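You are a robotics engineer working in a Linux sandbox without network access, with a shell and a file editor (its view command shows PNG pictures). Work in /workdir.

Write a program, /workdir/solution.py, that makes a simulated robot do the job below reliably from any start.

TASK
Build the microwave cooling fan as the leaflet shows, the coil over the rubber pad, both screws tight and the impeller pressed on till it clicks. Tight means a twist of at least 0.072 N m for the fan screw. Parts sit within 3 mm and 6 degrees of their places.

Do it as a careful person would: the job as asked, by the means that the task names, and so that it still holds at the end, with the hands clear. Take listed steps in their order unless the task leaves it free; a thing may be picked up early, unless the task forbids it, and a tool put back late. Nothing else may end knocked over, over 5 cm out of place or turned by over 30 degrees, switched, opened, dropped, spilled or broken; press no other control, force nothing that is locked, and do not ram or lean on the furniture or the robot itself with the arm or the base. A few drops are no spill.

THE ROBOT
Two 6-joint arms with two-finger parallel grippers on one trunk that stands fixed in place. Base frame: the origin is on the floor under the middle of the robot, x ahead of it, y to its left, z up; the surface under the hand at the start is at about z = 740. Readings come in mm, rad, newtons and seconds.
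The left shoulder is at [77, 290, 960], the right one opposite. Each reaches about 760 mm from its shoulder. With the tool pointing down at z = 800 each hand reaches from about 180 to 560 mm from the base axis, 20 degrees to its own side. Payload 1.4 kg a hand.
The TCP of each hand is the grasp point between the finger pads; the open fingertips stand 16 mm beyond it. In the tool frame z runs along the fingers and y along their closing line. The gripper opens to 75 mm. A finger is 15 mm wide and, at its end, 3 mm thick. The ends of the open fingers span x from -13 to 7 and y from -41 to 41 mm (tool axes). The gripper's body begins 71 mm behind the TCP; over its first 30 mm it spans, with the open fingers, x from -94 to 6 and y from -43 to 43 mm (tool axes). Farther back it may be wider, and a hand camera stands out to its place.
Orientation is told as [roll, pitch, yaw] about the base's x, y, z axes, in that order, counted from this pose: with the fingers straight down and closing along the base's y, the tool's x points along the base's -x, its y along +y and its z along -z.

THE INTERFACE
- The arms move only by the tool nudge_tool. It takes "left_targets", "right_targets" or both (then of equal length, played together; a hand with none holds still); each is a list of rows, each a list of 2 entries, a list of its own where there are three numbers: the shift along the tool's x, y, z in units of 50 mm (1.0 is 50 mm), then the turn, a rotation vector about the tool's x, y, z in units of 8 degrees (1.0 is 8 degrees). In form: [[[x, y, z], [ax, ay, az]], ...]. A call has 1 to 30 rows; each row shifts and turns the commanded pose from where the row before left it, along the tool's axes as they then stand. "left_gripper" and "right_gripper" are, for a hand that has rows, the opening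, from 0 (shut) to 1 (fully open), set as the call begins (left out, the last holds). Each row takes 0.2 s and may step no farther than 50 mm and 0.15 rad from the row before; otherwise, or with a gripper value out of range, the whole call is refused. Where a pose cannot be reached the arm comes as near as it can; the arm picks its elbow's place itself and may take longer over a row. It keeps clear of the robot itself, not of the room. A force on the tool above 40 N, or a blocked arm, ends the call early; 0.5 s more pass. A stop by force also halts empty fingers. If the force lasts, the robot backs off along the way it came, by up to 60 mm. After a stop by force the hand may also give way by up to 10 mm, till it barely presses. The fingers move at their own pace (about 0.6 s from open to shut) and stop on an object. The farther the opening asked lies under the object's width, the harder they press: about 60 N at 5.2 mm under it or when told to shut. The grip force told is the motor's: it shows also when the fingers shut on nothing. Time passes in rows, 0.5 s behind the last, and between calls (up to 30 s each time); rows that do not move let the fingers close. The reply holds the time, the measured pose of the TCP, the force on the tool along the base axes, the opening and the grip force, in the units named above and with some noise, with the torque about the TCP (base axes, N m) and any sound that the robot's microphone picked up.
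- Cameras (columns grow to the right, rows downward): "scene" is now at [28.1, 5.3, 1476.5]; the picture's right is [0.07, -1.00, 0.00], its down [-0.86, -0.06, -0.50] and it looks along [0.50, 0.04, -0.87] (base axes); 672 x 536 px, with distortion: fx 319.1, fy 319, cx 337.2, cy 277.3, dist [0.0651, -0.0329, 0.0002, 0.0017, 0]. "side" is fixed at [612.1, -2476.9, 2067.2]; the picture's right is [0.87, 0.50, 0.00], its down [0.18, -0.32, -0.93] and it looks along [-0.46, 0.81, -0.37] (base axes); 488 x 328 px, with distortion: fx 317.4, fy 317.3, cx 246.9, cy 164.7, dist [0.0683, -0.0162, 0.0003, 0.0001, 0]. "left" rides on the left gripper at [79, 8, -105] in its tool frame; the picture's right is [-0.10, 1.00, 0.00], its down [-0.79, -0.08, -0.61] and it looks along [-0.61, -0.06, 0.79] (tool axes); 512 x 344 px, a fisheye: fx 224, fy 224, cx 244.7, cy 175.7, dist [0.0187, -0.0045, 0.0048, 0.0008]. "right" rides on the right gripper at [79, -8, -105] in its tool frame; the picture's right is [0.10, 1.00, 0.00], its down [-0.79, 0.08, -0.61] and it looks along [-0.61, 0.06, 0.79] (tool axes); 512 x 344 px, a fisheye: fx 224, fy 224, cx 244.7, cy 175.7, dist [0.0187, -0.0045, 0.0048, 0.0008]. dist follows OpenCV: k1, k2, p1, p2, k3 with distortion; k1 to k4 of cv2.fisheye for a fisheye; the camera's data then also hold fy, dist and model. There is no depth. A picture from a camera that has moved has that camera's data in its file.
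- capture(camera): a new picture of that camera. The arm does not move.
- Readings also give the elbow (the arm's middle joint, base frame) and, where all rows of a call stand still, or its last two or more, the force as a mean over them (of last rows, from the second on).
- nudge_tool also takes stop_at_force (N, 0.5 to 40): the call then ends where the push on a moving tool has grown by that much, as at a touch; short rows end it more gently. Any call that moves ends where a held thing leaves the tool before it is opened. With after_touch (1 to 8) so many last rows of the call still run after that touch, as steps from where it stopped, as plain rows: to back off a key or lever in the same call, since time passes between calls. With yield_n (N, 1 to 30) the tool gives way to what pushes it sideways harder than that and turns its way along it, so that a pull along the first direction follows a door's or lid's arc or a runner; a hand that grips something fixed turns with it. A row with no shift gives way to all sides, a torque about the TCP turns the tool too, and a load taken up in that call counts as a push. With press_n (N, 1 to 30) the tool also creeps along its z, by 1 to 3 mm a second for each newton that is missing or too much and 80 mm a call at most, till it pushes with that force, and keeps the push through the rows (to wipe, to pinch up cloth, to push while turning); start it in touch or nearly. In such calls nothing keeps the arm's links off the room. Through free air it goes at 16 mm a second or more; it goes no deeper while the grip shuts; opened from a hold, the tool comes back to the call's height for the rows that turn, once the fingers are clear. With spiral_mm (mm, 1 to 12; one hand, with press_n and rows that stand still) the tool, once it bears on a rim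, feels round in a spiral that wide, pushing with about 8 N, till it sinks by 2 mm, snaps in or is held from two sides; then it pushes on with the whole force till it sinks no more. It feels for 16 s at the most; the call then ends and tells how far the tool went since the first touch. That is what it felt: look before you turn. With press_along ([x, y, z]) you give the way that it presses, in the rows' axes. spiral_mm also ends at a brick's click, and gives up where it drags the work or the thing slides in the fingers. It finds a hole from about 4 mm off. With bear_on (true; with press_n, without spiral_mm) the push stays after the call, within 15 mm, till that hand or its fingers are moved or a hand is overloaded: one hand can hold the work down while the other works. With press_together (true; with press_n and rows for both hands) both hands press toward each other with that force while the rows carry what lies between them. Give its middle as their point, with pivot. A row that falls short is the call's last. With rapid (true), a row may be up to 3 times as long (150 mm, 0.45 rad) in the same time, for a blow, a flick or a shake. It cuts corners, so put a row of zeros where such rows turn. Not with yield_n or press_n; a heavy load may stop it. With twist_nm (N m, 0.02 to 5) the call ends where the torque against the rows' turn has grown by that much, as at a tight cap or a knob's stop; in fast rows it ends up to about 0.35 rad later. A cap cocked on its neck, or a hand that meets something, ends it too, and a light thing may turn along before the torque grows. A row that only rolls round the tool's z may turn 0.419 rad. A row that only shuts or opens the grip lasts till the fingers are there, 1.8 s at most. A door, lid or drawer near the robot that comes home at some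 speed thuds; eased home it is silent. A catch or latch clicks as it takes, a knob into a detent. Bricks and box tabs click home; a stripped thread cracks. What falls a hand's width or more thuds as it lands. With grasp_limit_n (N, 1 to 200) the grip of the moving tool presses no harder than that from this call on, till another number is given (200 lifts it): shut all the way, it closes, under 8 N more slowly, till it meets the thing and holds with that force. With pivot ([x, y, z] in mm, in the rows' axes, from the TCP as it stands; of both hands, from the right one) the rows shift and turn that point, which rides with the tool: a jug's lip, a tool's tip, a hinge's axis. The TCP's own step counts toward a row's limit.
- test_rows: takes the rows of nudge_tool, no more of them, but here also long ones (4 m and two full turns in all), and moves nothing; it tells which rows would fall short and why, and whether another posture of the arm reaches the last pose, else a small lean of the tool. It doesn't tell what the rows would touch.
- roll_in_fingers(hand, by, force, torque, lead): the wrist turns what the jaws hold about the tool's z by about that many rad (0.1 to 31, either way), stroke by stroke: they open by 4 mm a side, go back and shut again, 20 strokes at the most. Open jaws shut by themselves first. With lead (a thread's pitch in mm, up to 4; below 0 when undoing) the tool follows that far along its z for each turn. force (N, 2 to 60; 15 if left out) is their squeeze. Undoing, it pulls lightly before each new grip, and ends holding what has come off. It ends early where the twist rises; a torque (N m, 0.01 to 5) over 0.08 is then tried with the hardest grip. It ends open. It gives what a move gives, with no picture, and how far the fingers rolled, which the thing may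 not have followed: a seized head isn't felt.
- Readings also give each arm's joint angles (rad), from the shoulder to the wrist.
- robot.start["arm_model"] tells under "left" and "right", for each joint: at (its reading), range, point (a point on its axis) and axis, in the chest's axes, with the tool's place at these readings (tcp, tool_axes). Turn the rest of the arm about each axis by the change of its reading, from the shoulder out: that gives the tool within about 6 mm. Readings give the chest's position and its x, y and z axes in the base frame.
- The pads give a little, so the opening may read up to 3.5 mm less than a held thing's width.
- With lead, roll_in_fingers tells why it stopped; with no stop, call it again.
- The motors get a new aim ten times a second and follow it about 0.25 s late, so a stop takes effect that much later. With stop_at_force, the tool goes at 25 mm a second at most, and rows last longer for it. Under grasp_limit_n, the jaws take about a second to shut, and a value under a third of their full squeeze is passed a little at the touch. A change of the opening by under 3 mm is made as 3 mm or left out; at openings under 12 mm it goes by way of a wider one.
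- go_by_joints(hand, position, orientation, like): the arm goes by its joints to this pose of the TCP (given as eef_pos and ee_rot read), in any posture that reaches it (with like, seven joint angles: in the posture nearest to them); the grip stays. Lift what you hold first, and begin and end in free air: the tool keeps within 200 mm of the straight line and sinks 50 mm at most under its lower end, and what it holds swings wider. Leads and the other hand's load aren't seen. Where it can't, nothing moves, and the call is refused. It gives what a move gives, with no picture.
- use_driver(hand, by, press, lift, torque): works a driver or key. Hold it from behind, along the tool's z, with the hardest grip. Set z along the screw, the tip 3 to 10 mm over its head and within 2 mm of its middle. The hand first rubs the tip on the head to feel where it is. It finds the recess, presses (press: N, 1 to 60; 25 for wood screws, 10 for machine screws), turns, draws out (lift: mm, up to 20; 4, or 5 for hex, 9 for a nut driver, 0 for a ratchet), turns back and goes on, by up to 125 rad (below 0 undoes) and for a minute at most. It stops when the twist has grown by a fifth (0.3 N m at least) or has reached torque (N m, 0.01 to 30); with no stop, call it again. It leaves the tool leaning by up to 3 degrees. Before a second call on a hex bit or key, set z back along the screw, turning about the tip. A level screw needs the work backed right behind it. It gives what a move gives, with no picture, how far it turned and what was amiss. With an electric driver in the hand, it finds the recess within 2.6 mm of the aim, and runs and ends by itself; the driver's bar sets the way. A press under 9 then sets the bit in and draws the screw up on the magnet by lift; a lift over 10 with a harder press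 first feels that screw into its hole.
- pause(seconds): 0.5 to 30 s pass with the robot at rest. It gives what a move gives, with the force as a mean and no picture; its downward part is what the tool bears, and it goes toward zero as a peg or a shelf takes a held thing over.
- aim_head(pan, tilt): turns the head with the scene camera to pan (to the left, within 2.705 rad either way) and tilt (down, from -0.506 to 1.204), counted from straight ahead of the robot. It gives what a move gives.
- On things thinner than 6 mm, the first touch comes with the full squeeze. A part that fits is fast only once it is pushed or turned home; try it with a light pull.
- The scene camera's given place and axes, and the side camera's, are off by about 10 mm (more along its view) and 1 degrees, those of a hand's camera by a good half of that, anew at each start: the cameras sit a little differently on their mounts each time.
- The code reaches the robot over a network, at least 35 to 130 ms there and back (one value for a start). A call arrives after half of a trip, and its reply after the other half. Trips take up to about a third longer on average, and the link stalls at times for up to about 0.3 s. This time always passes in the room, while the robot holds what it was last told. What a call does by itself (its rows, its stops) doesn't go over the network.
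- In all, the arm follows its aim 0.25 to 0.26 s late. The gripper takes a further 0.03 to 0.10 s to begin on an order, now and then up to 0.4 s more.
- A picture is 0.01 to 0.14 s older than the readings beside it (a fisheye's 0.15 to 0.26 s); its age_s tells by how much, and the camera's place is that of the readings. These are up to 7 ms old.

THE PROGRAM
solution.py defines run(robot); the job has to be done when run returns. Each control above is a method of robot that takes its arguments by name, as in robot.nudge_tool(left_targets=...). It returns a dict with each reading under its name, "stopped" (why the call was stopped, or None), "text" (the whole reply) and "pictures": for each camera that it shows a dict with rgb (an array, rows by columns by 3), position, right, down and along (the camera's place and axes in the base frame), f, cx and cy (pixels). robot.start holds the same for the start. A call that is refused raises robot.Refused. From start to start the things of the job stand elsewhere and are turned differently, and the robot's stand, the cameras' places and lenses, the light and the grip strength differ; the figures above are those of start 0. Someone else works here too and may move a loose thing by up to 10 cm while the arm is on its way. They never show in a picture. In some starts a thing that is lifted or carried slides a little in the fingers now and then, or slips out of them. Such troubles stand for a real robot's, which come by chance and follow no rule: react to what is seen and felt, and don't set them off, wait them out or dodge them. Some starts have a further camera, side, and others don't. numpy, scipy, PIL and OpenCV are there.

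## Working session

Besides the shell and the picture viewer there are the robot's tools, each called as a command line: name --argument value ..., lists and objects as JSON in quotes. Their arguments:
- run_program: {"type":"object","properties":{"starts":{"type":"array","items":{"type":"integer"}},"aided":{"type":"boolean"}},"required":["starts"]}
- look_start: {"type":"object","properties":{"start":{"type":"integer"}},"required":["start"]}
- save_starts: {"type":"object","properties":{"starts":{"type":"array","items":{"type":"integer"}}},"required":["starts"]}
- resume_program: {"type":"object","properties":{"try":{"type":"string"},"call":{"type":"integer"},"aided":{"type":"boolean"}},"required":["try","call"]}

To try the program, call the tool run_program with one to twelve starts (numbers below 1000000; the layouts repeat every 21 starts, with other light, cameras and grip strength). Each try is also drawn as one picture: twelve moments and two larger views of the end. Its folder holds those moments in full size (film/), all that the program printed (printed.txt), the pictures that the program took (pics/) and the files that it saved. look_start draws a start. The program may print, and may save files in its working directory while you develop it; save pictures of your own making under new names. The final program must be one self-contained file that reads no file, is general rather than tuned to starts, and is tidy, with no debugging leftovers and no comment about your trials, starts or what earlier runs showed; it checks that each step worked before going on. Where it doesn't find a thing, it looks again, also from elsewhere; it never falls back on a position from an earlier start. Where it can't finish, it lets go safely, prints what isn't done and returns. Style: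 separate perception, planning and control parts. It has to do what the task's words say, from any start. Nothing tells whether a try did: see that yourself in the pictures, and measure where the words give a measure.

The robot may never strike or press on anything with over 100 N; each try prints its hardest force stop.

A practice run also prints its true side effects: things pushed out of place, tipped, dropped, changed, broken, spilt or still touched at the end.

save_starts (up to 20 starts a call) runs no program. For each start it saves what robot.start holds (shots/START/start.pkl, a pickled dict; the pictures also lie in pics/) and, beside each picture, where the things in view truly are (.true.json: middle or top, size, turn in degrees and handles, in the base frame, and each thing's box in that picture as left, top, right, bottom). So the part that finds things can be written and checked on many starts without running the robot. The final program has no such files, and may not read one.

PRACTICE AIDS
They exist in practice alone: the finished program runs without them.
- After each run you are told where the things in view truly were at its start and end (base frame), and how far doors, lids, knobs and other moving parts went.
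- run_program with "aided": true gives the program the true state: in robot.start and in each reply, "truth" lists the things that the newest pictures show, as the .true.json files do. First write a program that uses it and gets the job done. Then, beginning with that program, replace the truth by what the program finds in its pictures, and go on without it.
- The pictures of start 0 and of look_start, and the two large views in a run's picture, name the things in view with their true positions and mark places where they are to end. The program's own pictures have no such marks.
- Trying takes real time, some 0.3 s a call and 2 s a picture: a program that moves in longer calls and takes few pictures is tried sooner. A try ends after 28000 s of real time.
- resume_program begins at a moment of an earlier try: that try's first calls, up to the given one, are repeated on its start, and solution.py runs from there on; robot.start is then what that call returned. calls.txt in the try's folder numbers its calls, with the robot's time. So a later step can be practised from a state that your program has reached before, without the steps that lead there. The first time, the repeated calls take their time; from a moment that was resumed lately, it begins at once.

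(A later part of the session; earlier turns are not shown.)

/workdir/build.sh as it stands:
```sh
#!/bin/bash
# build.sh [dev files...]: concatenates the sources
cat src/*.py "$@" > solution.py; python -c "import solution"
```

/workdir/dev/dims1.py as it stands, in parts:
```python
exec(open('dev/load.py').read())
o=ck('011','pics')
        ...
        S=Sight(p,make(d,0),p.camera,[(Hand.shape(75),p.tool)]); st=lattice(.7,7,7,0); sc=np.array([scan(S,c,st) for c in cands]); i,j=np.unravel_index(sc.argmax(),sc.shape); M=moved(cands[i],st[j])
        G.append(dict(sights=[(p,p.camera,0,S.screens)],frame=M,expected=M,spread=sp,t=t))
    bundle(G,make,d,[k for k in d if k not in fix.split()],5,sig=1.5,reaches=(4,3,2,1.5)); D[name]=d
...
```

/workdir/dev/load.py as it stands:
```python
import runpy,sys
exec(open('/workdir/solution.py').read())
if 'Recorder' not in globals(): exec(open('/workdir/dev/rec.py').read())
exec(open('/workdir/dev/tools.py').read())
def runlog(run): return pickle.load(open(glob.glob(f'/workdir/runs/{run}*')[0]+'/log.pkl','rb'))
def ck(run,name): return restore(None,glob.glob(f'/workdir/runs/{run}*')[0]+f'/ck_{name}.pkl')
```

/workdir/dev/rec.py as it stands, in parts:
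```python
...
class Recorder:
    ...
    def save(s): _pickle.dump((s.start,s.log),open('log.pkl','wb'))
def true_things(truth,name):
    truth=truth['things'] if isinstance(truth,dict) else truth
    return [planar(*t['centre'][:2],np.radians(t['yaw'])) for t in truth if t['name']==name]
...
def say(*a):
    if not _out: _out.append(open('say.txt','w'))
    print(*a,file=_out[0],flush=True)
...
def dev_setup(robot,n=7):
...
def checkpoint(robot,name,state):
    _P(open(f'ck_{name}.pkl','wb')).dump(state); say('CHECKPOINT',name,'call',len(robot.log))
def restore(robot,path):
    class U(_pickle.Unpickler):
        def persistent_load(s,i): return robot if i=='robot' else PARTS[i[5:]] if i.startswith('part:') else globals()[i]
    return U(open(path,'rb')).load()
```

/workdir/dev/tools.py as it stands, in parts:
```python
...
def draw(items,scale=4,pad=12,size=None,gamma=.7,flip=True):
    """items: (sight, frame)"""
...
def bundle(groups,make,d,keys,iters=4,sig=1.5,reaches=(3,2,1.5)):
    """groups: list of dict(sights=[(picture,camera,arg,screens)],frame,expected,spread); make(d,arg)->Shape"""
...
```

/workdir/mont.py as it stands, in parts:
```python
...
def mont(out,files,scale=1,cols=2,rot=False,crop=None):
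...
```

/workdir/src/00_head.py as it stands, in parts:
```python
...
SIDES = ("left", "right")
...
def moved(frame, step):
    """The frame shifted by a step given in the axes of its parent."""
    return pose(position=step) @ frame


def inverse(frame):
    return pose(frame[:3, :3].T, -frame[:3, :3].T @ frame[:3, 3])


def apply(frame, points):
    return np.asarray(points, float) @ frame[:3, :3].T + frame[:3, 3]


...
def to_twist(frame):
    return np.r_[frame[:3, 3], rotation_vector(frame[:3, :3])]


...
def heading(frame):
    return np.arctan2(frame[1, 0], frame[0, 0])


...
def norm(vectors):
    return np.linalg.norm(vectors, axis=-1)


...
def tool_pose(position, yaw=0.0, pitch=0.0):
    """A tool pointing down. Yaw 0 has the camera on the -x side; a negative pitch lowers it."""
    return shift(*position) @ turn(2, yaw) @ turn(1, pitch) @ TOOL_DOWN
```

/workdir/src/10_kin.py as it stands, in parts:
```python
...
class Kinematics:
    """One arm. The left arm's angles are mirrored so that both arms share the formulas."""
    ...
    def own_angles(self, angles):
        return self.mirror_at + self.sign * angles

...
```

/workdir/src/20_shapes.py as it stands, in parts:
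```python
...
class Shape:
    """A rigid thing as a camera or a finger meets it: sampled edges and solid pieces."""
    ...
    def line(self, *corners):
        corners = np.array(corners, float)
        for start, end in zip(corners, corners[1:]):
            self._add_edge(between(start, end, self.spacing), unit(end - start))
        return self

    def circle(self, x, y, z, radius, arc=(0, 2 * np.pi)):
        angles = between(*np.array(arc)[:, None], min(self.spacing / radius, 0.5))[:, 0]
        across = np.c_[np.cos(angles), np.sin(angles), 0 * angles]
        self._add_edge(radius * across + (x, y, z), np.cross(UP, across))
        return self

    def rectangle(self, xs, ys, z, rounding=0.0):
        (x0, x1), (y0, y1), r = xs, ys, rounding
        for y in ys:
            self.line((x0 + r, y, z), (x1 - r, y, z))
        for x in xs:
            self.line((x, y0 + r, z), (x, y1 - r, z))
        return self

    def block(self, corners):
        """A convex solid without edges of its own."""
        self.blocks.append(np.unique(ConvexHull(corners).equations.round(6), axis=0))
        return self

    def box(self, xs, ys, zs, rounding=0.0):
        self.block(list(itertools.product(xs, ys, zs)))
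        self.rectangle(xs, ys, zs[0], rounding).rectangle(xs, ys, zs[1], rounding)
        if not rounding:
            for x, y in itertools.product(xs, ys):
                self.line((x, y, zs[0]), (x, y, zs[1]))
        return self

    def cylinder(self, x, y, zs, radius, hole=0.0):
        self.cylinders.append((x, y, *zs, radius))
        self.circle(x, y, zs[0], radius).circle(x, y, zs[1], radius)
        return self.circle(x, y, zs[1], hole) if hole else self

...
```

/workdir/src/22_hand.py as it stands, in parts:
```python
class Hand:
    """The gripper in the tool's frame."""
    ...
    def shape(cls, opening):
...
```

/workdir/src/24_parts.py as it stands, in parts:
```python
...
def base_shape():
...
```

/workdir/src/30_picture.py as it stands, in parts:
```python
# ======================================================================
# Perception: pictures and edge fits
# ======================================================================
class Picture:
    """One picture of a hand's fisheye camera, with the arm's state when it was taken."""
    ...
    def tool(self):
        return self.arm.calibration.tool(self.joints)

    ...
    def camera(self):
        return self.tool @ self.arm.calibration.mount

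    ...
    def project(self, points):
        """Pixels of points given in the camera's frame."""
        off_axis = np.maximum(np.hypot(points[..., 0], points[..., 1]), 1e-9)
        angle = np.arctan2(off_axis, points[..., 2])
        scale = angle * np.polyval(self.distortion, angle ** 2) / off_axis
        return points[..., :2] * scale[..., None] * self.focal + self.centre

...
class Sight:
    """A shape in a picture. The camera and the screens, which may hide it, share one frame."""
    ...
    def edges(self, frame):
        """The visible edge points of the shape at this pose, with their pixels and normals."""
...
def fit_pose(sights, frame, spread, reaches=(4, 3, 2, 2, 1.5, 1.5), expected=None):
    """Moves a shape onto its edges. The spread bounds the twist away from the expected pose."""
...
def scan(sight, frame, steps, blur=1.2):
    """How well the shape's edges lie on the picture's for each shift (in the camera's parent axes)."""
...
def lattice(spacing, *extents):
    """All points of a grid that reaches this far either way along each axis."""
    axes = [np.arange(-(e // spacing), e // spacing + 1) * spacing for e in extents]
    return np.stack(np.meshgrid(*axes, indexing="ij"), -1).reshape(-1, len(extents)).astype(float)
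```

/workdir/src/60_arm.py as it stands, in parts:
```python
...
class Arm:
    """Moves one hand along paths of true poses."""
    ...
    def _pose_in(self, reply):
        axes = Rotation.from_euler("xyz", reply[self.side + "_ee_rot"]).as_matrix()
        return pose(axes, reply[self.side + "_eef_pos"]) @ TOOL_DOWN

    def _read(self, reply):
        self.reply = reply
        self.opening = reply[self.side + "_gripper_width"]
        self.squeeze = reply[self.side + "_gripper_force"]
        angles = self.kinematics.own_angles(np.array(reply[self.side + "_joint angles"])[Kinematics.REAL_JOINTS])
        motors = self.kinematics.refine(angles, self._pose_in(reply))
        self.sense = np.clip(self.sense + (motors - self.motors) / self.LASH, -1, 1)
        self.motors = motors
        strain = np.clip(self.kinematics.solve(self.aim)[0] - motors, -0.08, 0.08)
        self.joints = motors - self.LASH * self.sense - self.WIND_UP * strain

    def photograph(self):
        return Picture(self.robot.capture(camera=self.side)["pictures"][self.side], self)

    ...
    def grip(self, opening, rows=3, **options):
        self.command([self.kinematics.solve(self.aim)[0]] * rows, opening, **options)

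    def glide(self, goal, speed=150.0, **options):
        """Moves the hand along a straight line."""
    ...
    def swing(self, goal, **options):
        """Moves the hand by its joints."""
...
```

View /workdir/v/a.png

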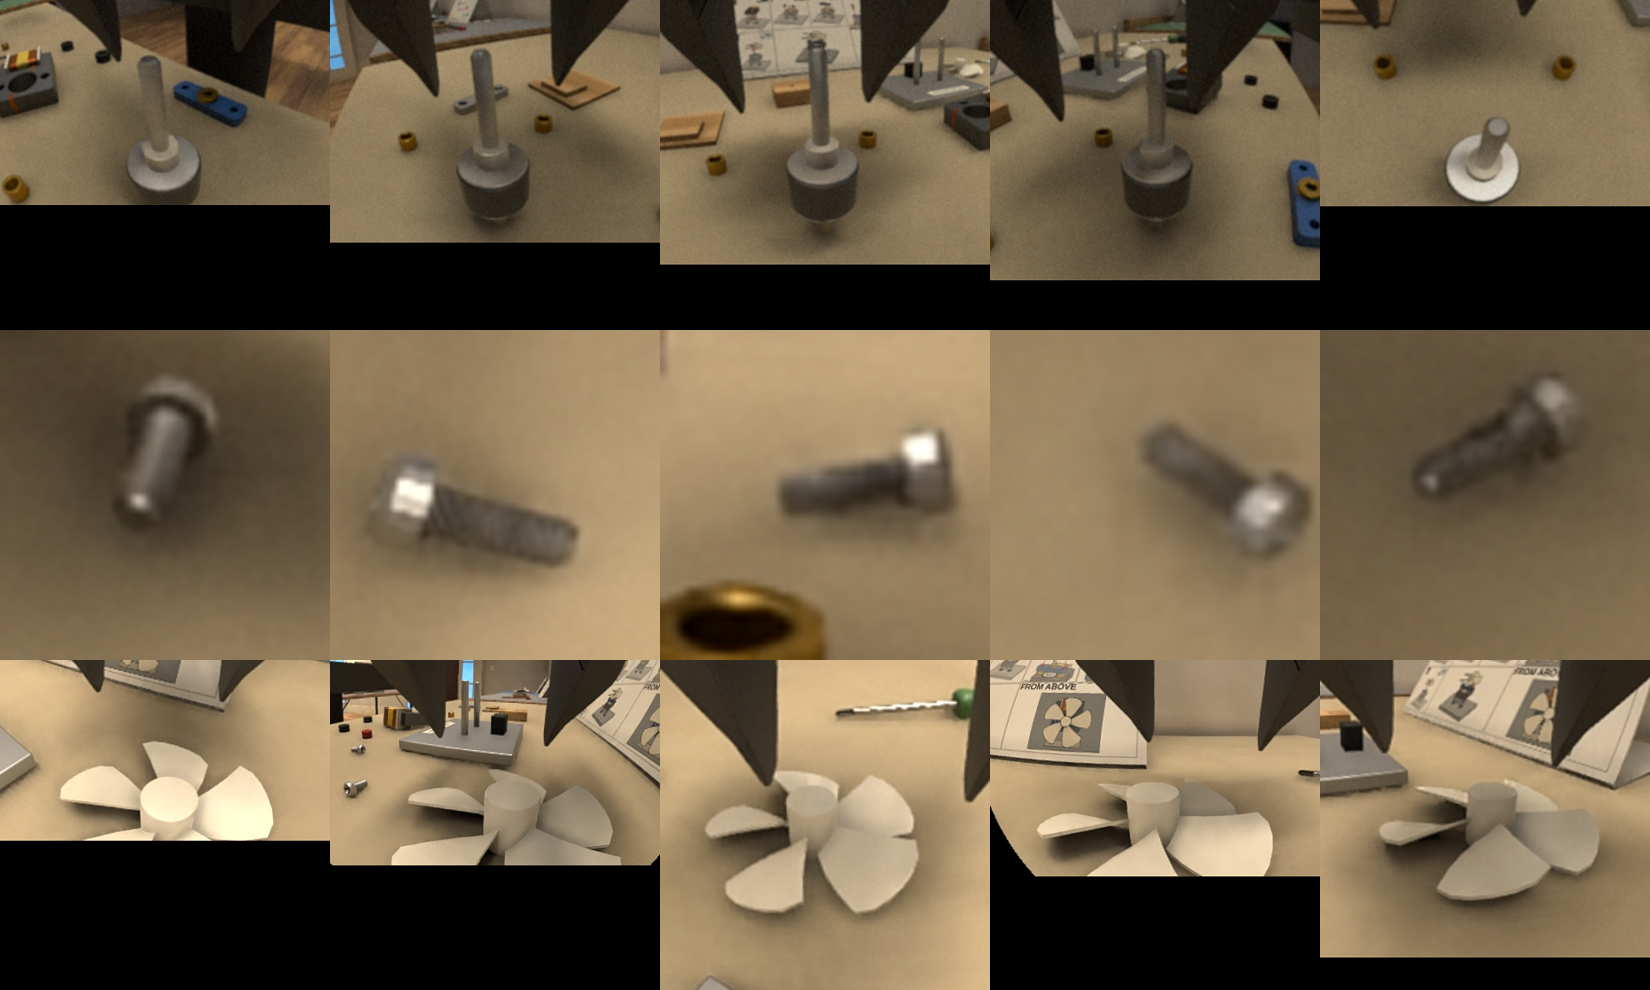

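View /workdir/start0/pics/000_scene.png

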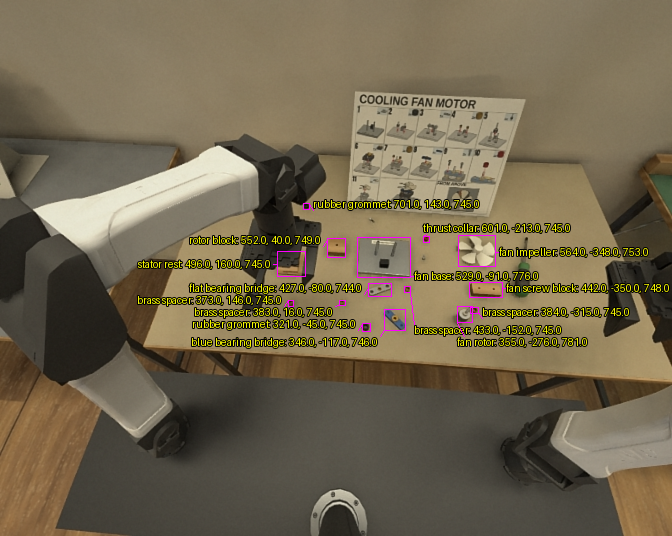

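```bash
cd /workdir && cat > t.py <<'EOF'
exec(open('dev/load.py').read())
arms,B=ck('010','cal')
st,log=runlog('010')
class R: start=st
pics=[]
for h in SIDES: arms[h].robot=None
A={h:Arm(R,h) for h in SIDES}
o=ck('011','pics')
# rebuild 010 pictures with joints
last={}
P=[p for _,_,p in o]
for name,k,r in log:
    if name=='capture':
        h=k['camera']; a=arms[h]; a.motors=a.kinematics.own_angles(np.array(last[h+'_joint angles'])[Kinematics.REAL_JOINTS]); a.aim=a._pose_in(last); a.sense=np.zeros(6); a._read(last); P.append(Picture(r['pictures'][h],a))
    else: last=r
old=base_shape(); G=[]
for p in P:
    s=Sight(p,old,p.camera,[(Hand.shape(round(p.opening)),p.tool)])
    if len(s.edges(B)[0])<100: continue
    f=fit_pose([s],B,[15,15,15,.08,.08,.08],(8,6,4,3,2,2,1.5,1.5))
    if f.quality>.6 and norm(p.camera[:3,3]-B[:3,3])<340: G.append(dict(sights=[(p,p.camera,0,s.screens)],frame=f.frame,expected=f.frame,spread=[20,20,20,.1,.1,.1]))
print(len(G))
def make(d,_):
    s=Shape(3.).block(list(itertools.product((-d['X'],d['X']),(-d['Y'],d['Y']),(d['b'],d['t']))))
    s.rectangle((-d['X'],d['X']),(-d['Y'],d['Y']),d['t'],3); s.rectangle((-d['X']-.7,d['X']+.7),(-d['Y']-.7,d['Y']+.7),d['b'],3)
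    s.rectangle((-d['lx'],d['lx']),(d['l0'],d['l1']),d['t']); s.box((-d['px'],d['px']),(d['p0'],d['p1']),(d['t'],d['pz']))
    for x in(-d['s'],d['s']): s.cylinder(x,d['my'],(d['t'],d['top']),d['r'],hole=d['hole'])
    return s
k=22.5/23
d=dict(X=70.5*k,Y=58*k,b=1.,t=12.,lx=35.94*k,l0=-52*k,l1=-39.46*k,px=11.9*k,p0=25.2*k,p1=40.76*k,pz=33.4,s=22.5,my=-2.7,top=72.,r=4.,hole=1.9)
for g in G: g['frame']=g['expected']=moved(g['frame'],(0,0,-2)+.02*(g['sights'][0][1][:3,3]-g['frame'][:3,3]))
bundle(G,make,d,[k for k in d if k not in('s','t')],6,reaches=(3,2,1.5))
G.sort(key=lambda g:norm(g['sights'][0][1][:3,3]-B[:3,3]))
mont('v/a.png',[draw([(g['S'][0],g['frame'])],size=800) for g in G[:2]],1,2)
EOF
python t.py
```

```text
16
quality 0.73 X=68.93(0.11) Y=56.37(0.10) b=1.52(0.08) lx=35.26(0.13) l0=-50.14(0.10) l1=-37.85(0.09) px=11.69(0.06) p0=25.14(0.08) p1=40.26(0.11) pz=32.79(0.11) my=-2.13(0.07) top=71.65(0.14) r=3.91(0.02) hole=1.76(0.05)
```

View /workdir/v/a.png

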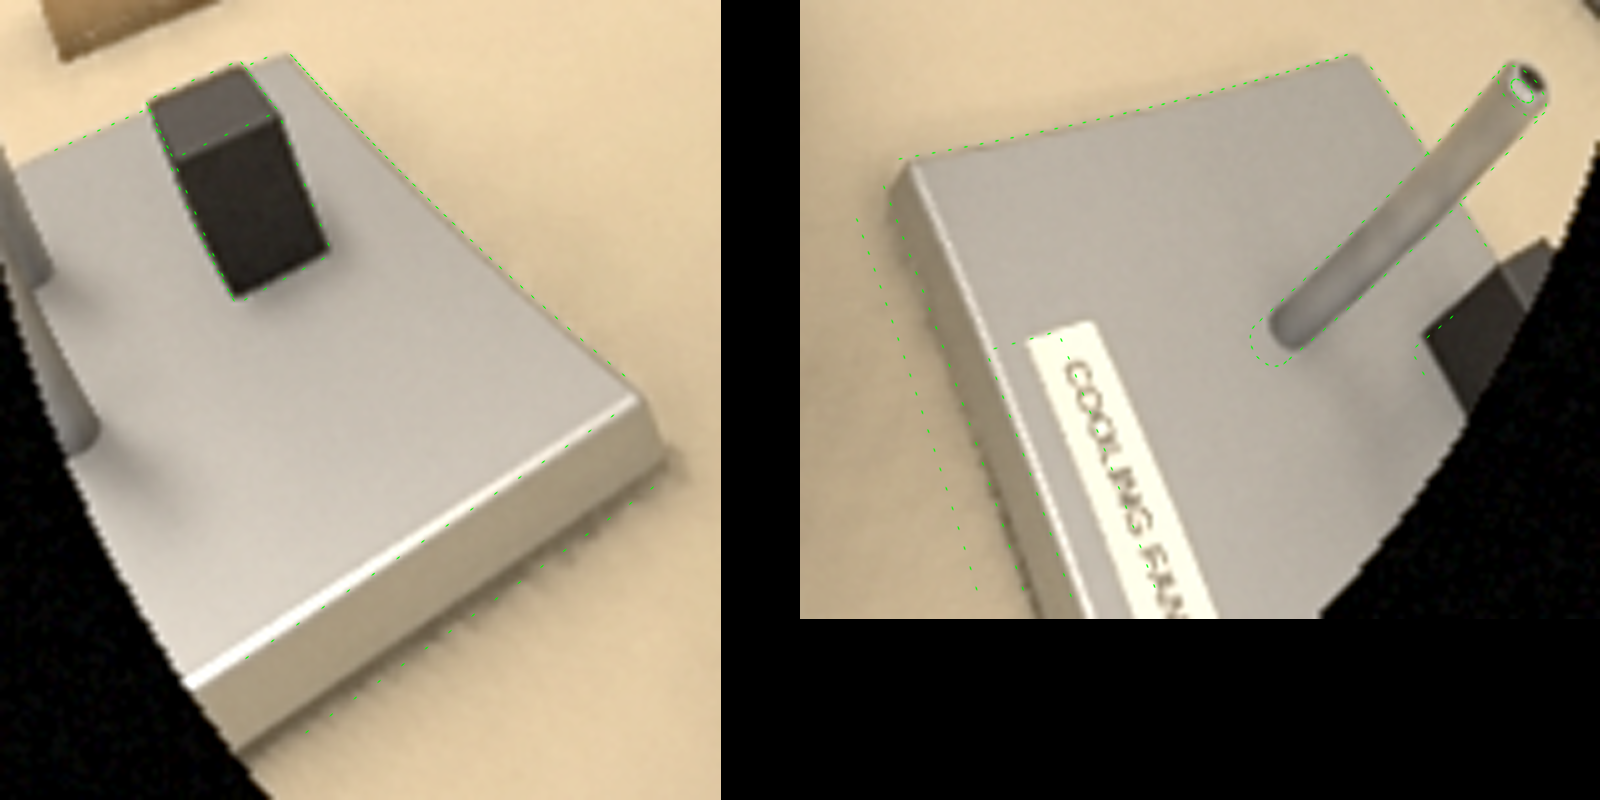

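```bash
cd /workdir && cat > src/24_parts.py <<'EOF'

POST_X = 22.5
MOTOR_Y = -2.7
POST_TOP = 72.0
PLATE_TOP = 12.0


def base_shape():
    shape = Shape(spacing=4.0).block(list(itertools.product((-69.2, 69.2), (-56.8, 56.8), (0, PLATE_TOP))))
    shape.rectangle((-69.2, 69.2), (-56.8, 56.8), PLATE_TOP, rounding=3)
    shape.rectangle((-35.3, 35.3), (-50.9, -38.6), PLATE_TOP)
    shape.box((-11.7, 11.7), (24.7, 40.0), (PLATE_TOP, 33.3))
    for x in (-POST_X, POST_X):
        shape.cylinder(x, MOTOR_Y, (PLATE_TOP, POST_TOP), 3.95, hole=1.9)
    return shape


def ring_shape(radius, hole):
    return Shape(1.5).cylinder(0, 0, (0, 10), radius, hole)


def bridge_shape(hole):
    shape = Shape().block(list(itertools.product((-29.5, 29.5), (-9, 9), (0, 8))))
    for z in (0, 8):
        shape.rectangle((-30.5, 30.5), (-9, 9), z, rounding=5.2)
        for quarter, (x, y) in enumerate(((1, 1), (-1, 1), (-1, -1), (1, -1))):
            shape.circle(25.3 * x, 3.8 * y, z, 5.2, arc=(quarter * np.pi / 2, (quarter + 1) * np.pi / 2))
    return shape.circle(-POST_X, 0, 8, hole).circle(POST_X, 0, 8, hole)


def rotor_shape():
    shape = Shape().cylinder(0, 0, (0, 16), 3).cylinder(0, 0, (16, 36), 13.3)
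    return shape.cylinder(0, 0, (36, 41), 6.1).cylinder(0, 0, (41, 81), 3)


def stator_shape():
    shape = Shape(2.5).box((-29.5, 29.5), (-20.5, 18.3), (0, 20), rounding=1).circle(0, 0, 20, 14.6)
    for side in (-1, 1):
        shape.circle(side * POST_X, 0, 20, 4.4)
        shape.box(sorted((side * 19.2, side * 29.5)), (18.3, 42.3), (2, 18))
        shape.box(sorted((side * 16.8, side * 19.2)), (19.3, 48.8), (-4.8, 24.8))
        shape.line((side * 6.3, 25, 24.3), (side * 6.3, 42, 24.3))
    return shape.block(list(itertools.product((-16.8, 16.8), (21.3, 46.8), (-3, 24))))


def screw_shape():
    return Shape(1.2).cylinder(0, 0, (0, 13.5), 2.5).cylinder(0, 0, (13.5, 18), 4.3)


SHAPES = {
    "grommet": ring_shape(9.1, 4.5), "spacer": ring_shape(6.9, 4.5), "collar": ring_shape(7.0, 3.5),
    "flat bridge": bridge_shape(4.5).circle(0, 0, 8, 5.6).circle(0, 0, 8, 3.4),
    "blue bridge": bridge_shape(2.9).cylinder(0, 0, (8, 12), 7.8, hole=3.2),
    "rotor": rotor_shape(), "stator": stator_shape(), "screw": screw_shape(), "base": base_shape(),
}
EOF
cat > dev/e5.py <<'EOF'
def run(robot):
    robot=Recorder(robot); out=[]
    try:
        arms,B=dev_setup(robot,8); checkpoint(robot,'cal',(arms,B)); truth=robot.start['truth']
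        say('B',B[:3,3],heading(B))
        a=arms['right']; G=true_things(truth,'rubber grommet')[0]; sh=SHAPES['grommet']
        yaw=np.arctan2(*(G[:2,3]-a.kinematics.root[:2])[::-1])
        def grasp(G,dz): return moved(tool_pose(G[:3,3],yaw),(0,0,16+dz))
        def see(G,spread,wide=10):
            p=a.photograph(); s=Sight(p,sh,p.camera,[(Hand.shape(round(p.opening)),p.tool)]); st=lattice(1.,wide,wide,0); f=fit_pose([s],moved(G,st[scan(s,G,st).argmax()]),spread); out.append((s,f.frame))
            say('see q %.2f'%f.quality,f.frame[:3,3],'in tool',(inverse(p.tool)@f.frame)[:3,3],'tool',p.tool[:3,3]); return f.frame
        a.swing(grasp(G,100),opening=40); a.glide(grasp(G,30)); G=see(G,[9,9,3,.001,.001,.001])
        a.glide(grasp(G,10),speed=60); G=see(G,[9,9,3,.001,.001,.001],4)
        a.glide(grasp(G,-5),speed=40,free=False,relax=False); say('down',a.tool[:3,3],a.reply['right_ft_force'],a.error*1e3); G=see(G,[9,9,3,.001,.001,.001],4)
        a.grip(0,5,grasp_limit_n=15); say(a.reply['text']); G=see(G,[9,9,3,.001,.001,.001],4)
        H=inverse(a.tool)@G
        a.glide(moved(a.tool,(0,0,100))); say(a.opening,a.squeeze); G=see(a.tool@H,[3,3,3,.001,.001,.001],2); H=inverse(a.tool)@G
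        checkpoint(robot,'held',(arms,B,H))
        post=apply(B,[POST_X,MOTOR_Y,72]); yaw=np.arctan2(*(post[:2]-a.kinematics.root[:2])[::-1])
        def over(post,dz):
            T=tool_pose([0,0,0],yaw); return moved(T,post+[0,0,dz]-apply(T,H[:3,3]))
        a.swing(over(post,30)); 
        for dz in(6,3,3):
            p=a.photograph(); s=Sight(p,SHAPES['base'],p.camera,[(Hand.shape(round(p.opening)),p.tool),(sh,p.tool@H)]); f=fit_pose([s],B,[5,5,5,.02,.02,.02],(6,4,3,2,2,1.5)); out.append((s,f.frame))
            post=apply(f.frame,[POST_X,MOTOR_Y,72]); say('base q %.2f'%f.quality,to_twist(inverse(B)@f.frame)*[1,1,1,1e3,1e3,1e3],'ring-post',(a.tool@H)[:3,3]-post)
            a.glide(over(post,dz),speed=40); say('  ring-post',(a.tool@H)[:3,3]-post,a.error*1e3)
        checkpoint(robot,'over',(arms,B,H))
        r=robot.nudge_tool(right_targets=[[[0,0,0],[0,0,0]]]*5,press_n=8,spiral_mm=4); say(r['text']); a._read(r); say('  ring-post',(a.tool@H)[:3,3]-post)
        p=a.photograph(); out.append((Sight(p,SHAPES['base'],p.camera),f.frame))
        r=robot.nudge_tool(right_targets=[[[0,0,0],[0,0,0]]]*3); a._read(r); say('still  ring-post',(a.tool@H)[:3,3]-post)
        r=robot.nudge_tool(right_targets=[[[0,0,0],[0,0,0]]]*10,press_n=5); say(r['text']); a._read(r); say('  ring-post',(a.tool@H)[:3,3]-post)
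        p=a.photograph(); out.append((Sight(p,SHAPES['base'],p.camera),f.frame))
    finally:
        robot.save(); checkpoint(robot,'out',out)
EOF
./build.sh dev/rec.py dev/e5.py
```

```text
(no output)
```

run_program --starts '[1]' --aided true

```text
start 1: the program crashed; ended at 101 s after 55 calls; force stops 0; side effects: fm grommet0 is still touched; picture: runs/012_start1/film.png
truly, at the start (base frame, mm): fan base middle [462.0, -37.0, 776.0], turned -91.0 degrees; rubber grommet middle [271.0, -81.0, 745.0], turned -16.0 degrees; brass spacer middle [360.0, -179.0, 745.0], turned -62.0 degrees; brass spacer middle [370.0, 218.0, 745.0], turned 91.0 degrees; rubber grommet middle [249.0, -10.0, 745.0], turned -174.0 degrees; brass spacer middle [370.0, 108.0, 745.0], turned 52.0 degrees; brass spacer middle [272.0, 249.0, 745.0], turned 45.0 degrees; flat bearing bridge middle [350.0, 290.0, 744.0], turned -164.0 degrees; fan rotor middle [305.0, 163.0, 781.0], turned 53.0 degrees; fan stator middle [338.0, -3.0, 754.0], turned 166.0 degrees; blue bearing bridge middle [231.0, 125.0, 746.0], turned -88.0 degrees; thrust collar middle [333.0, -88.0, 745.0], turned -10.0 degrees; fan impeller middle [523.0, -188.0, 753.0], turned 81.0 degrees; fan screw middle [369.0, -134.0, 744.0], turned -176.0 degrees; fan screw middle [428.0, -185.0, 744.0], turned 96.0 degrees; stator rest middle [446.0, 260.0, 745.0], turned -90.0 degrees
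truly, at the end (base frame, mm): fan base middle [462.0, -37.0, 776.0], turned -91.0 degrees; rubber grommet middle [270.0, -81.0, 844.0], turned -16.0 degrees; brass spacer middle [360.0, -179.0, 745.0], turned -62.0 degrees; brass spacer middle [370.0, 218.0, 745.0], turned 91.0 degrees; rubber grommet middle [249.0, -10.0, 745.0], turned -174.0 degrees; brass spacer middle [370.0, 108.0, 745.0], turned 52.0 degrees; brass spacer middle [272.0, 249.0, 745.0], turned 45.0 degrees; flat bearing bridge middle [350.0, 290.0, 744.0], turned -164.0 degrees; fan rotor middle [305.0, 163.0, 781.0], turned 53.0 degrees; fan stator middle [338.0, -3.0, 754.0], turned 166.0 degrees; blue bearing bridge middle [231.0, 125.0, 746.0], turned -88.0 degrees; thrust collar middle [333.0, -88.0, 745.0], turned -10.0 degrees; fan impeller middle [523.0, -188.0, 753.0], turned 81.0 degrees; fan screw middle [369.0, -134.0, 744.0], turned -176.0 degrees; fan screw middle [428.0, -185.0, 744.0], turned 96.0 degrees; fan screw block middle [392.0, -250.0, 748.0], turned -90.0 degrees
Traceback (most recent call last):
  File "solution.py", line 912, in run
    a.swing(over(post,30));
    ~~~~~~~^^^^^^^^^^^^^^^
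  File "solution.py", line 815, in swing
    raise Failed(f"the {self.side} arm cannot reach that pose")
<run_path>.Failed: the right arm cannot reach that pose
```

```bash
cd /workdir; cat $(ls -d runs/* | tail -1)/say.txt
```

```text
left q 0.68 n 316 [  2.69   3.71  -3.38  28.32  21.13 -96.37]
left q 0.65 n 332 [  2.35  -1.61   1.52   2.86 -10.47   0.91]
left q 0.66 n 306 [-0.89  1.87  1.25  8.84 -6.13 10.17]
left q 0.59 n 322 [  1.57   0.69   0.09 -14.04 -16.07   0.84]
left q 0.59 n 311 [ 1.44  0.48 -0.06 -6.07 -5.11  2.32]
left q 0.59 n 317 [ 0.3   1.09 -0.7  -2.2  -5.94 -0.64]
left q 0.72 n 325 [-0.6   0.29 -1.81 -7.31  0.99  0.61]
left q 0.58 n 316 [-0.    0.16  0.24  2.5  -1.69  5.13]
rms 0.892683008043568
right q 0.75 n 328 [  2.5   -7.77  -9.01 -42.7  -16.    35.18]
right q 0.80 n 295 [ 2.74  1.31 -1.65 -4.11  0.73  3.6 ]
right q 0.75 n 325 [ 1.48  1.07 -0.09  5.09 -0.51 -7.54]
right q 0.79 n 304 [-0.18 -0.56 -0.55 -5.57 -0.3  -0.53]
right q 0.72 n 291 [ 0.34 -0.34  1.09 -0.26  1.21  1.39]
right q 0.83 n 251 [ 0.26 -0.29 -0.24 -6.03 -1.89  2.76]
right q 0.77 n 331 [ 0.55  2.66  1.14  9.75 -4.25 -0.51]
right q 0.83 n 286 [-0.61  0.3   0.81  7.02  5.65  2.09]
rms 0.8005439285353949
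CHECKPOINT cal call 44
B [463.48 -32.7  740.  ] -1.5733648407991554
see q 0.83 [273.55 -75.2  737.52] in tool [-7.    2.74 48.41] tool [270.75 -82.03 785.95]
see q 0.81 [273.77 -74.62 737.57] in tool [ 1.12  0.31 26.84] tool [274.6  -74.22 764.42]
down [276.85 -72.16 758.13] [0.8, 0.9, 12.5] [ -1.41 -31.16  -0.03  10.25  -0.13  -2.12]
see q 0.78 [274.04 -74.8  737.82] in tool [ 4.27  0.2  20.23] tool [276.85 -72.16 758.13]
t: 98.4
left_eef_pos: [257.8, 404.1, 928.9]
left_ee_rot: [0.0, -0.033, -0.096]
left_ft_force: [0.3, 0.2, -0.3]
left_mean force: [-0.44, -0.2, -0.4]
left_moment: [0.05, -0.01, 0.0]
left_gripper_width: 75.1
left_gripper_force: 0.0
left_joint angles: [-0.401, -0.047, 0.0, 2.07, 1.089, 1.555, -0.497]
left_elbow: [66.9, 302.8, 1223.9]
right_eef_pos: [274.8, -76.9, 755.7]
right_ee_rot: [0.022, 0.005, 0.836]
right_ft_force: [-1.5, -0.6, 11.7]
right_mean force: [-0.61, 0.11, 12.66]
right_moment: [0.01, -0.01, -0.01]
right_gripper_width: 15.4
right_gripper_force: 12.2
right_joint angles: [0.798, 0.63, 0.0, 1.96, 0.557, 1.548, -0.038]
right_elbow: [183.0, -174.0, 1173.0]
right joints allow a turn about the tool's z of: [2.094, -2.094]
chest position: [-0.2, -0.0, 959.9]
chest axes: [[1.0, 0.0, 0.0001], [0.0, 1.0, 0.0], [-0.0001, 0.0, 1.0]]
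head pan, tilt: [0.002, 1.105]
see q 0.49 [273.92 -73.13 736.91] in tool [ 3.79  0.18 20.91] tool [276.47 -70.92 757.89]
15.1 10.9
see q 0.54 [273.83 -73.9  834.62] in tool [ 3.12  0.37 22.35] tool [276.07 -72.35 857.02]
CHECKPOINT held call 55
CHECKPOINT out call 55
```

```bash
cd /workdir && cat > dev/e6.py <<'EOF'
def run(robot):
    robot=Recorder(robot); out=[]
    try:
        arms,B,H=restore(robot,'/workdir/runs/012_start1/ck_held.pkl'); a=arms['right']; sh=SHAPES['grommet']
        p=a.photograph(); eye=a.calibration.mount[:3,3]; H=moved(H,(H[:3,3]-eye)*(18.1-H[2,3])/(H[2,3]-eye[2])); say('H',H[:3,3])
        post=apply(B,[POST_X,MOTOR_Y,72]); yaw=np.arctan2(*(post[:2]-a.kinematics.root[:2])[::-1])-1.2
        def over(post,dz):
            T=tool_pose([0,0,0],yaw); return moved(T,post+[0,0,dz]-apply(T,H[:3,3]))
        a.swing(over(post,30)); 
        for dz in(6,3,3):
            p=a.photograph(); s=Sight(p,SHAPES['base'],p.camera,[(Hand.shape(round(p.opening)),p.tool),(sh,p.tool@H)]); f=fit_pose([s],B,[5,5,5,.02,.02,.02],(6,4,3,2,2,1.5)); out.append((s,f.frame))
            post=apply(f.frame,[POST_X,MOTOR_Y,72]); say('base q %.2f'%f.quality,to_twist(inverse(B)@f.frame)*[1,1,1,1e3,1e3,1e3],'ring-post',(a.tool@H)[:3,3]-post)
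            a.glide(over(post,dz),speed=40); say('  ring-post',(a.tool@H)[:3,3]-post,a.error*1e3)
        checkpoint(robot,'over',(arms,B,H))
        def do(n,**k):
            r=robot.nudge_tool(right_targets=[[[0,0,0],[0,0,0]]]*n,**k); a._read(r); say(k,[l for l in r['text'].split('\n') if not l.startswith(('left','right','chest','head'))],r['right_ft_force'],'ring-post',(a.tool@H)[:3,3]-post)
        def look():
            p=a.photograph(); out.append((Sight(p,SHAPES['base'],p.camera),f.frame)); say([t['centre'] for t in robot.truth if t['name'] in('rubber grommet','fan base')])
        do(5,press_n=8,spiral_mm=4); look(); do(3); do(10,press_n=5); look(); do(3)
        do(3,right_gripper=.4); look()
    finally:
        robot.save(); checkpoint(robot,'out',out)
EOF
./build.sh dev/rec.py dev/e6.py
```

```text
(no output)
```

resume_program --try "012_start1" --call 55 --aided true

```text
start 1: the program ran to its end; ended at 130 s after 16 calls; force stops 0; side effects: none; picture: runs/013_start1/film.png
truly, at the start (base frame, mm): fan base middle [462.0, -37.0, 776.0], turned -91.0 degrees; rubber grommet middle [271.0, -81.0, 745.0], turned -16.0 degrees; brass spacer middle [360.0, -179.0, 745.0], turned -62.0 degrees; brass spacer middle [370.0, 218.0, 745.0], turned 91.0 degrees; rubber grommet middle [249.0, -10.0, 745.0], turned -174.0 degrees; brass spacer middle [370.0, 108.0, 745.0], turned 52.0 degrees; brass spacer middle [272.0, 249.0, 745.0], turned 45.0 degrees; flat bearing bridge middle [350.0, 290.0, 744.0], turned -164.0 degrees; fan rotor middle [305.0, 163.0, 781.0], turned 53.0 degrees; fan stator middle [338.0, -3.0, 754.0], turned 166.0 degrees; blue bearing bridge middle [231.0, 125.0, 746.0], turned -88.0 degrees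; thrust collar middle [333.0, -88.0, 745.0], turned -10.0 degrees; fan impeller middle [523.0, -188.0, 753.0], turned 81.0 degrees; fan screw middle [369.0, -134.0, 744.0], turned -176.0 degrees; fan screw middle [428.0, -185.0, 744.0], turned 96.0 degrees; stator rest middle [446.0, 260.0, 745.0], turned -90.0 degrees
truly, at the end (base frame, mm): fan base middle [462.0, -37.0, 776.0], turned -91.0 degrees; rubber grommet middle [414.0, -40.0, 757.0], turned 19.0 degrees; brass spacer middle [360.0, -179.0, 745.0], turned -62.0 degrees; brass spacer middle [370.0, 218.0, 745.0], turned 91.0 degrees; rubber grommet middle [249.0, -10.0, 745.0], turned -174.0 degrees; brass spacer middle [370.0, 108.0, 745.0], turned 52.0 degrees; brass spacer middle [272.0, 249.0, 745.0], turned 45.0 degrees; flat bearing bridge middle [350.0, 290.0, 744.0], turned -164.0 degrees; fan rotor middle [305.0, 163.0, 781.0], turned 53.0 degrees; fan stator middle [338.0, -3.0, 754.0], turned 166.0 degrees; blue bearing bridge middle [231.0, 125.0, 746.0], turned -88.0 degrees; thrust collar middle [333.0, -88.0, 745.0], turned -10.0 degrees; fan impeller middle [523.0, -188.0, 753.0], turned 81.0 degrees; fan screw middle [369.0, -134.0, 744.0], turned -176.0 degrees; fan screw middle [428.0, -185.0, 744.0], turned 96.0 degrees; rotor block middle [502.0, 140.0, 749.0], turned -90.0 degrees
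```

```bash
cd /workdir; cat $(ls -d runs/* | tail -1)/say.txt; cat > t.py <<'EOF'
exec(open('dev/load.py').read())
o=ck(sys.argv[1],'out')
ims=[np.ascontiguousarray(s.picture.rgb[::-1,::-1,::-1]) for s,f in o]
mont('v/a.png',ims,1.1,3)
EOF
python t.py 013
```

```text
H [ 5.49  0.12 18.1 ]
base q 0.79 [-2.7  -0.95  0.57 -2.8   8.6   2.95] ring-post [-0.76 -3.19 29.68]
  ring-post [-1.   -2.53  4.28] [-3.46 -0.38  8.1   0.64  1.39  2.82]
base q 0.76 [-0.29  0.17  0.62 -2.19  7.79 -0.57] ring-post [-1.99 -0.18  4.21]
  ring-post [-0.28  0.38  3.66] [ 2.23  0.03 -3.15  2.73  2.22 -6.24]
base q 0.77 [-0.18 -0.13  0.24 -3.87  4.52 -2.24] ring-post [-0.06  0.25  3.97]
  ring-post [0.29 1.44 3.01] [ 1.92 -0.87  1.48 -4.32 -1.41  2.08]
CHECKPOINT over call 8
{'press_n': 8, 'spiral_mm': 4} ['t: 122.8', 'the right tool went since the first touch: [-1.5, 1.1, -10.4]', 'stopped in row 5 (right hand): it sank and bears again, or is held from two sides; the commanded pose is now the measured one'] [-0.9, -0.3, 0.8] ring-post [ -2.13   4.39 -11.79]
[[462.0, -37.0, 776.0], [456.0, -56.0, 816.0], [249.0, -10.0, 745.0]]
{} ['t: 124.2'] [0.0, -0.3, 0.5] ring-post [ -2.08   4.42 -11.58]
{'press_n': 5} ['t: 126.8'] [1.9, 0.1, 5.7] ring-post [ -3.16   4.2  -14.25]
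[[462.0, -37.0, 776.0], [455.0, -56.0, 814.0], [249.0, -10.0, 745.0]]
{} ['t: 128.2'] [2.6, 0.6, 6.7] ring-post [ -3.32   4.12 -14.43]
{'right_gripper': 0.4} ['t: 129.7'] [-0.3, 0.0, 1.7] ring-post [  0.61   6.04 -15.91]
[[462.0, -37.0, 776.0], [414.0, -40.0, 757.0], [249.0, -10.0, 745.0]]
CHECKPOINT out call 16
```

View /workdir/v/a.png

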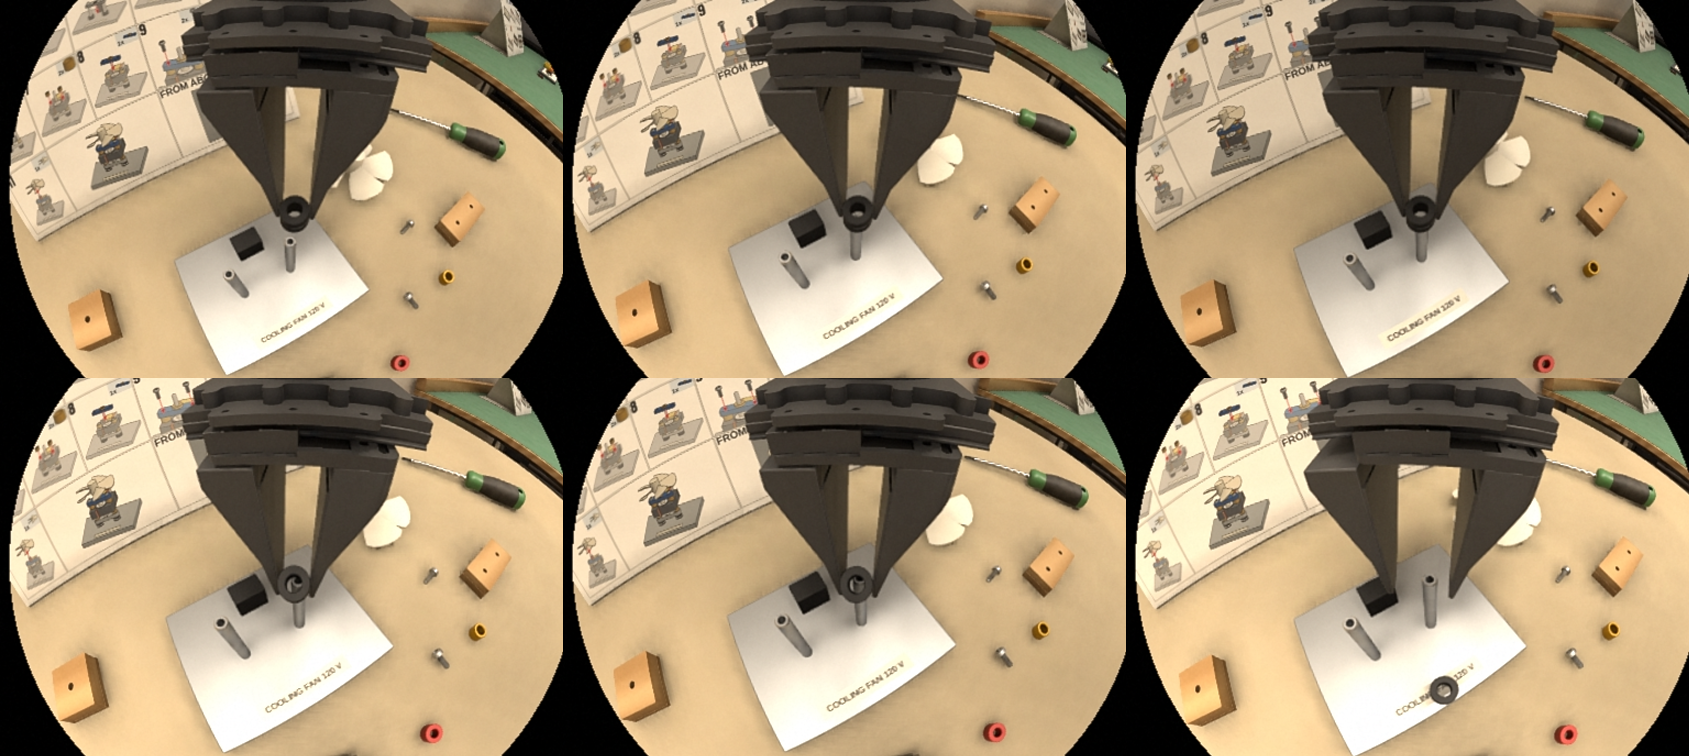

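```bash
cd /workdir && cat > t.py <<'EOF'
exec(open('dev/load.py').read())
o=ck('013','out'); arms,B,H=ck('013','over'); o2=ck('012','out')
ims=[]
def crop(p,c,r=45,items=[]):
    x,y=np.rint(c).astype(int); k=6
    im=cv2.resize((255*(p.rgb[y-r:y+r,x-r:x+r,::-1]/255.)**.6).astype(np.uint8),None,fx=k,fy=k,interpolation=cv2.INTER_CUBIC)
    for (s,M),col in zip(items,[(0,255,0),(255,0,255),(255,255,0)]):
        for q in s.edges(M)[1]: cv2.circle(im,tuple(np.rint((q-[x-r,y-r]+.5)*k-.5).astype(int).tolist()),1,col,-1)
    return np.ascontiguousarray(im[::-1,::-1])
for i,(s,f) in enumerate([o2[0],o2[2]]+o[:4]):
    p=s.picture; hand=Hand.shape(round(p.opening,1)); c=p.project(apply(inverse(p.camera)@p.tool,[0,0,22]))
    ims.append(crop(p,c,40,[(s,f),(Sight(p,hand,p.camera),p.tool)]+([(Sight(p,SHAPES['grommet'],p.camera),p.tool@H)] if i>1 else [])))
mont('v/a.png',ims,1,3)
EOF
python t.py
```

```text
(no output)
```

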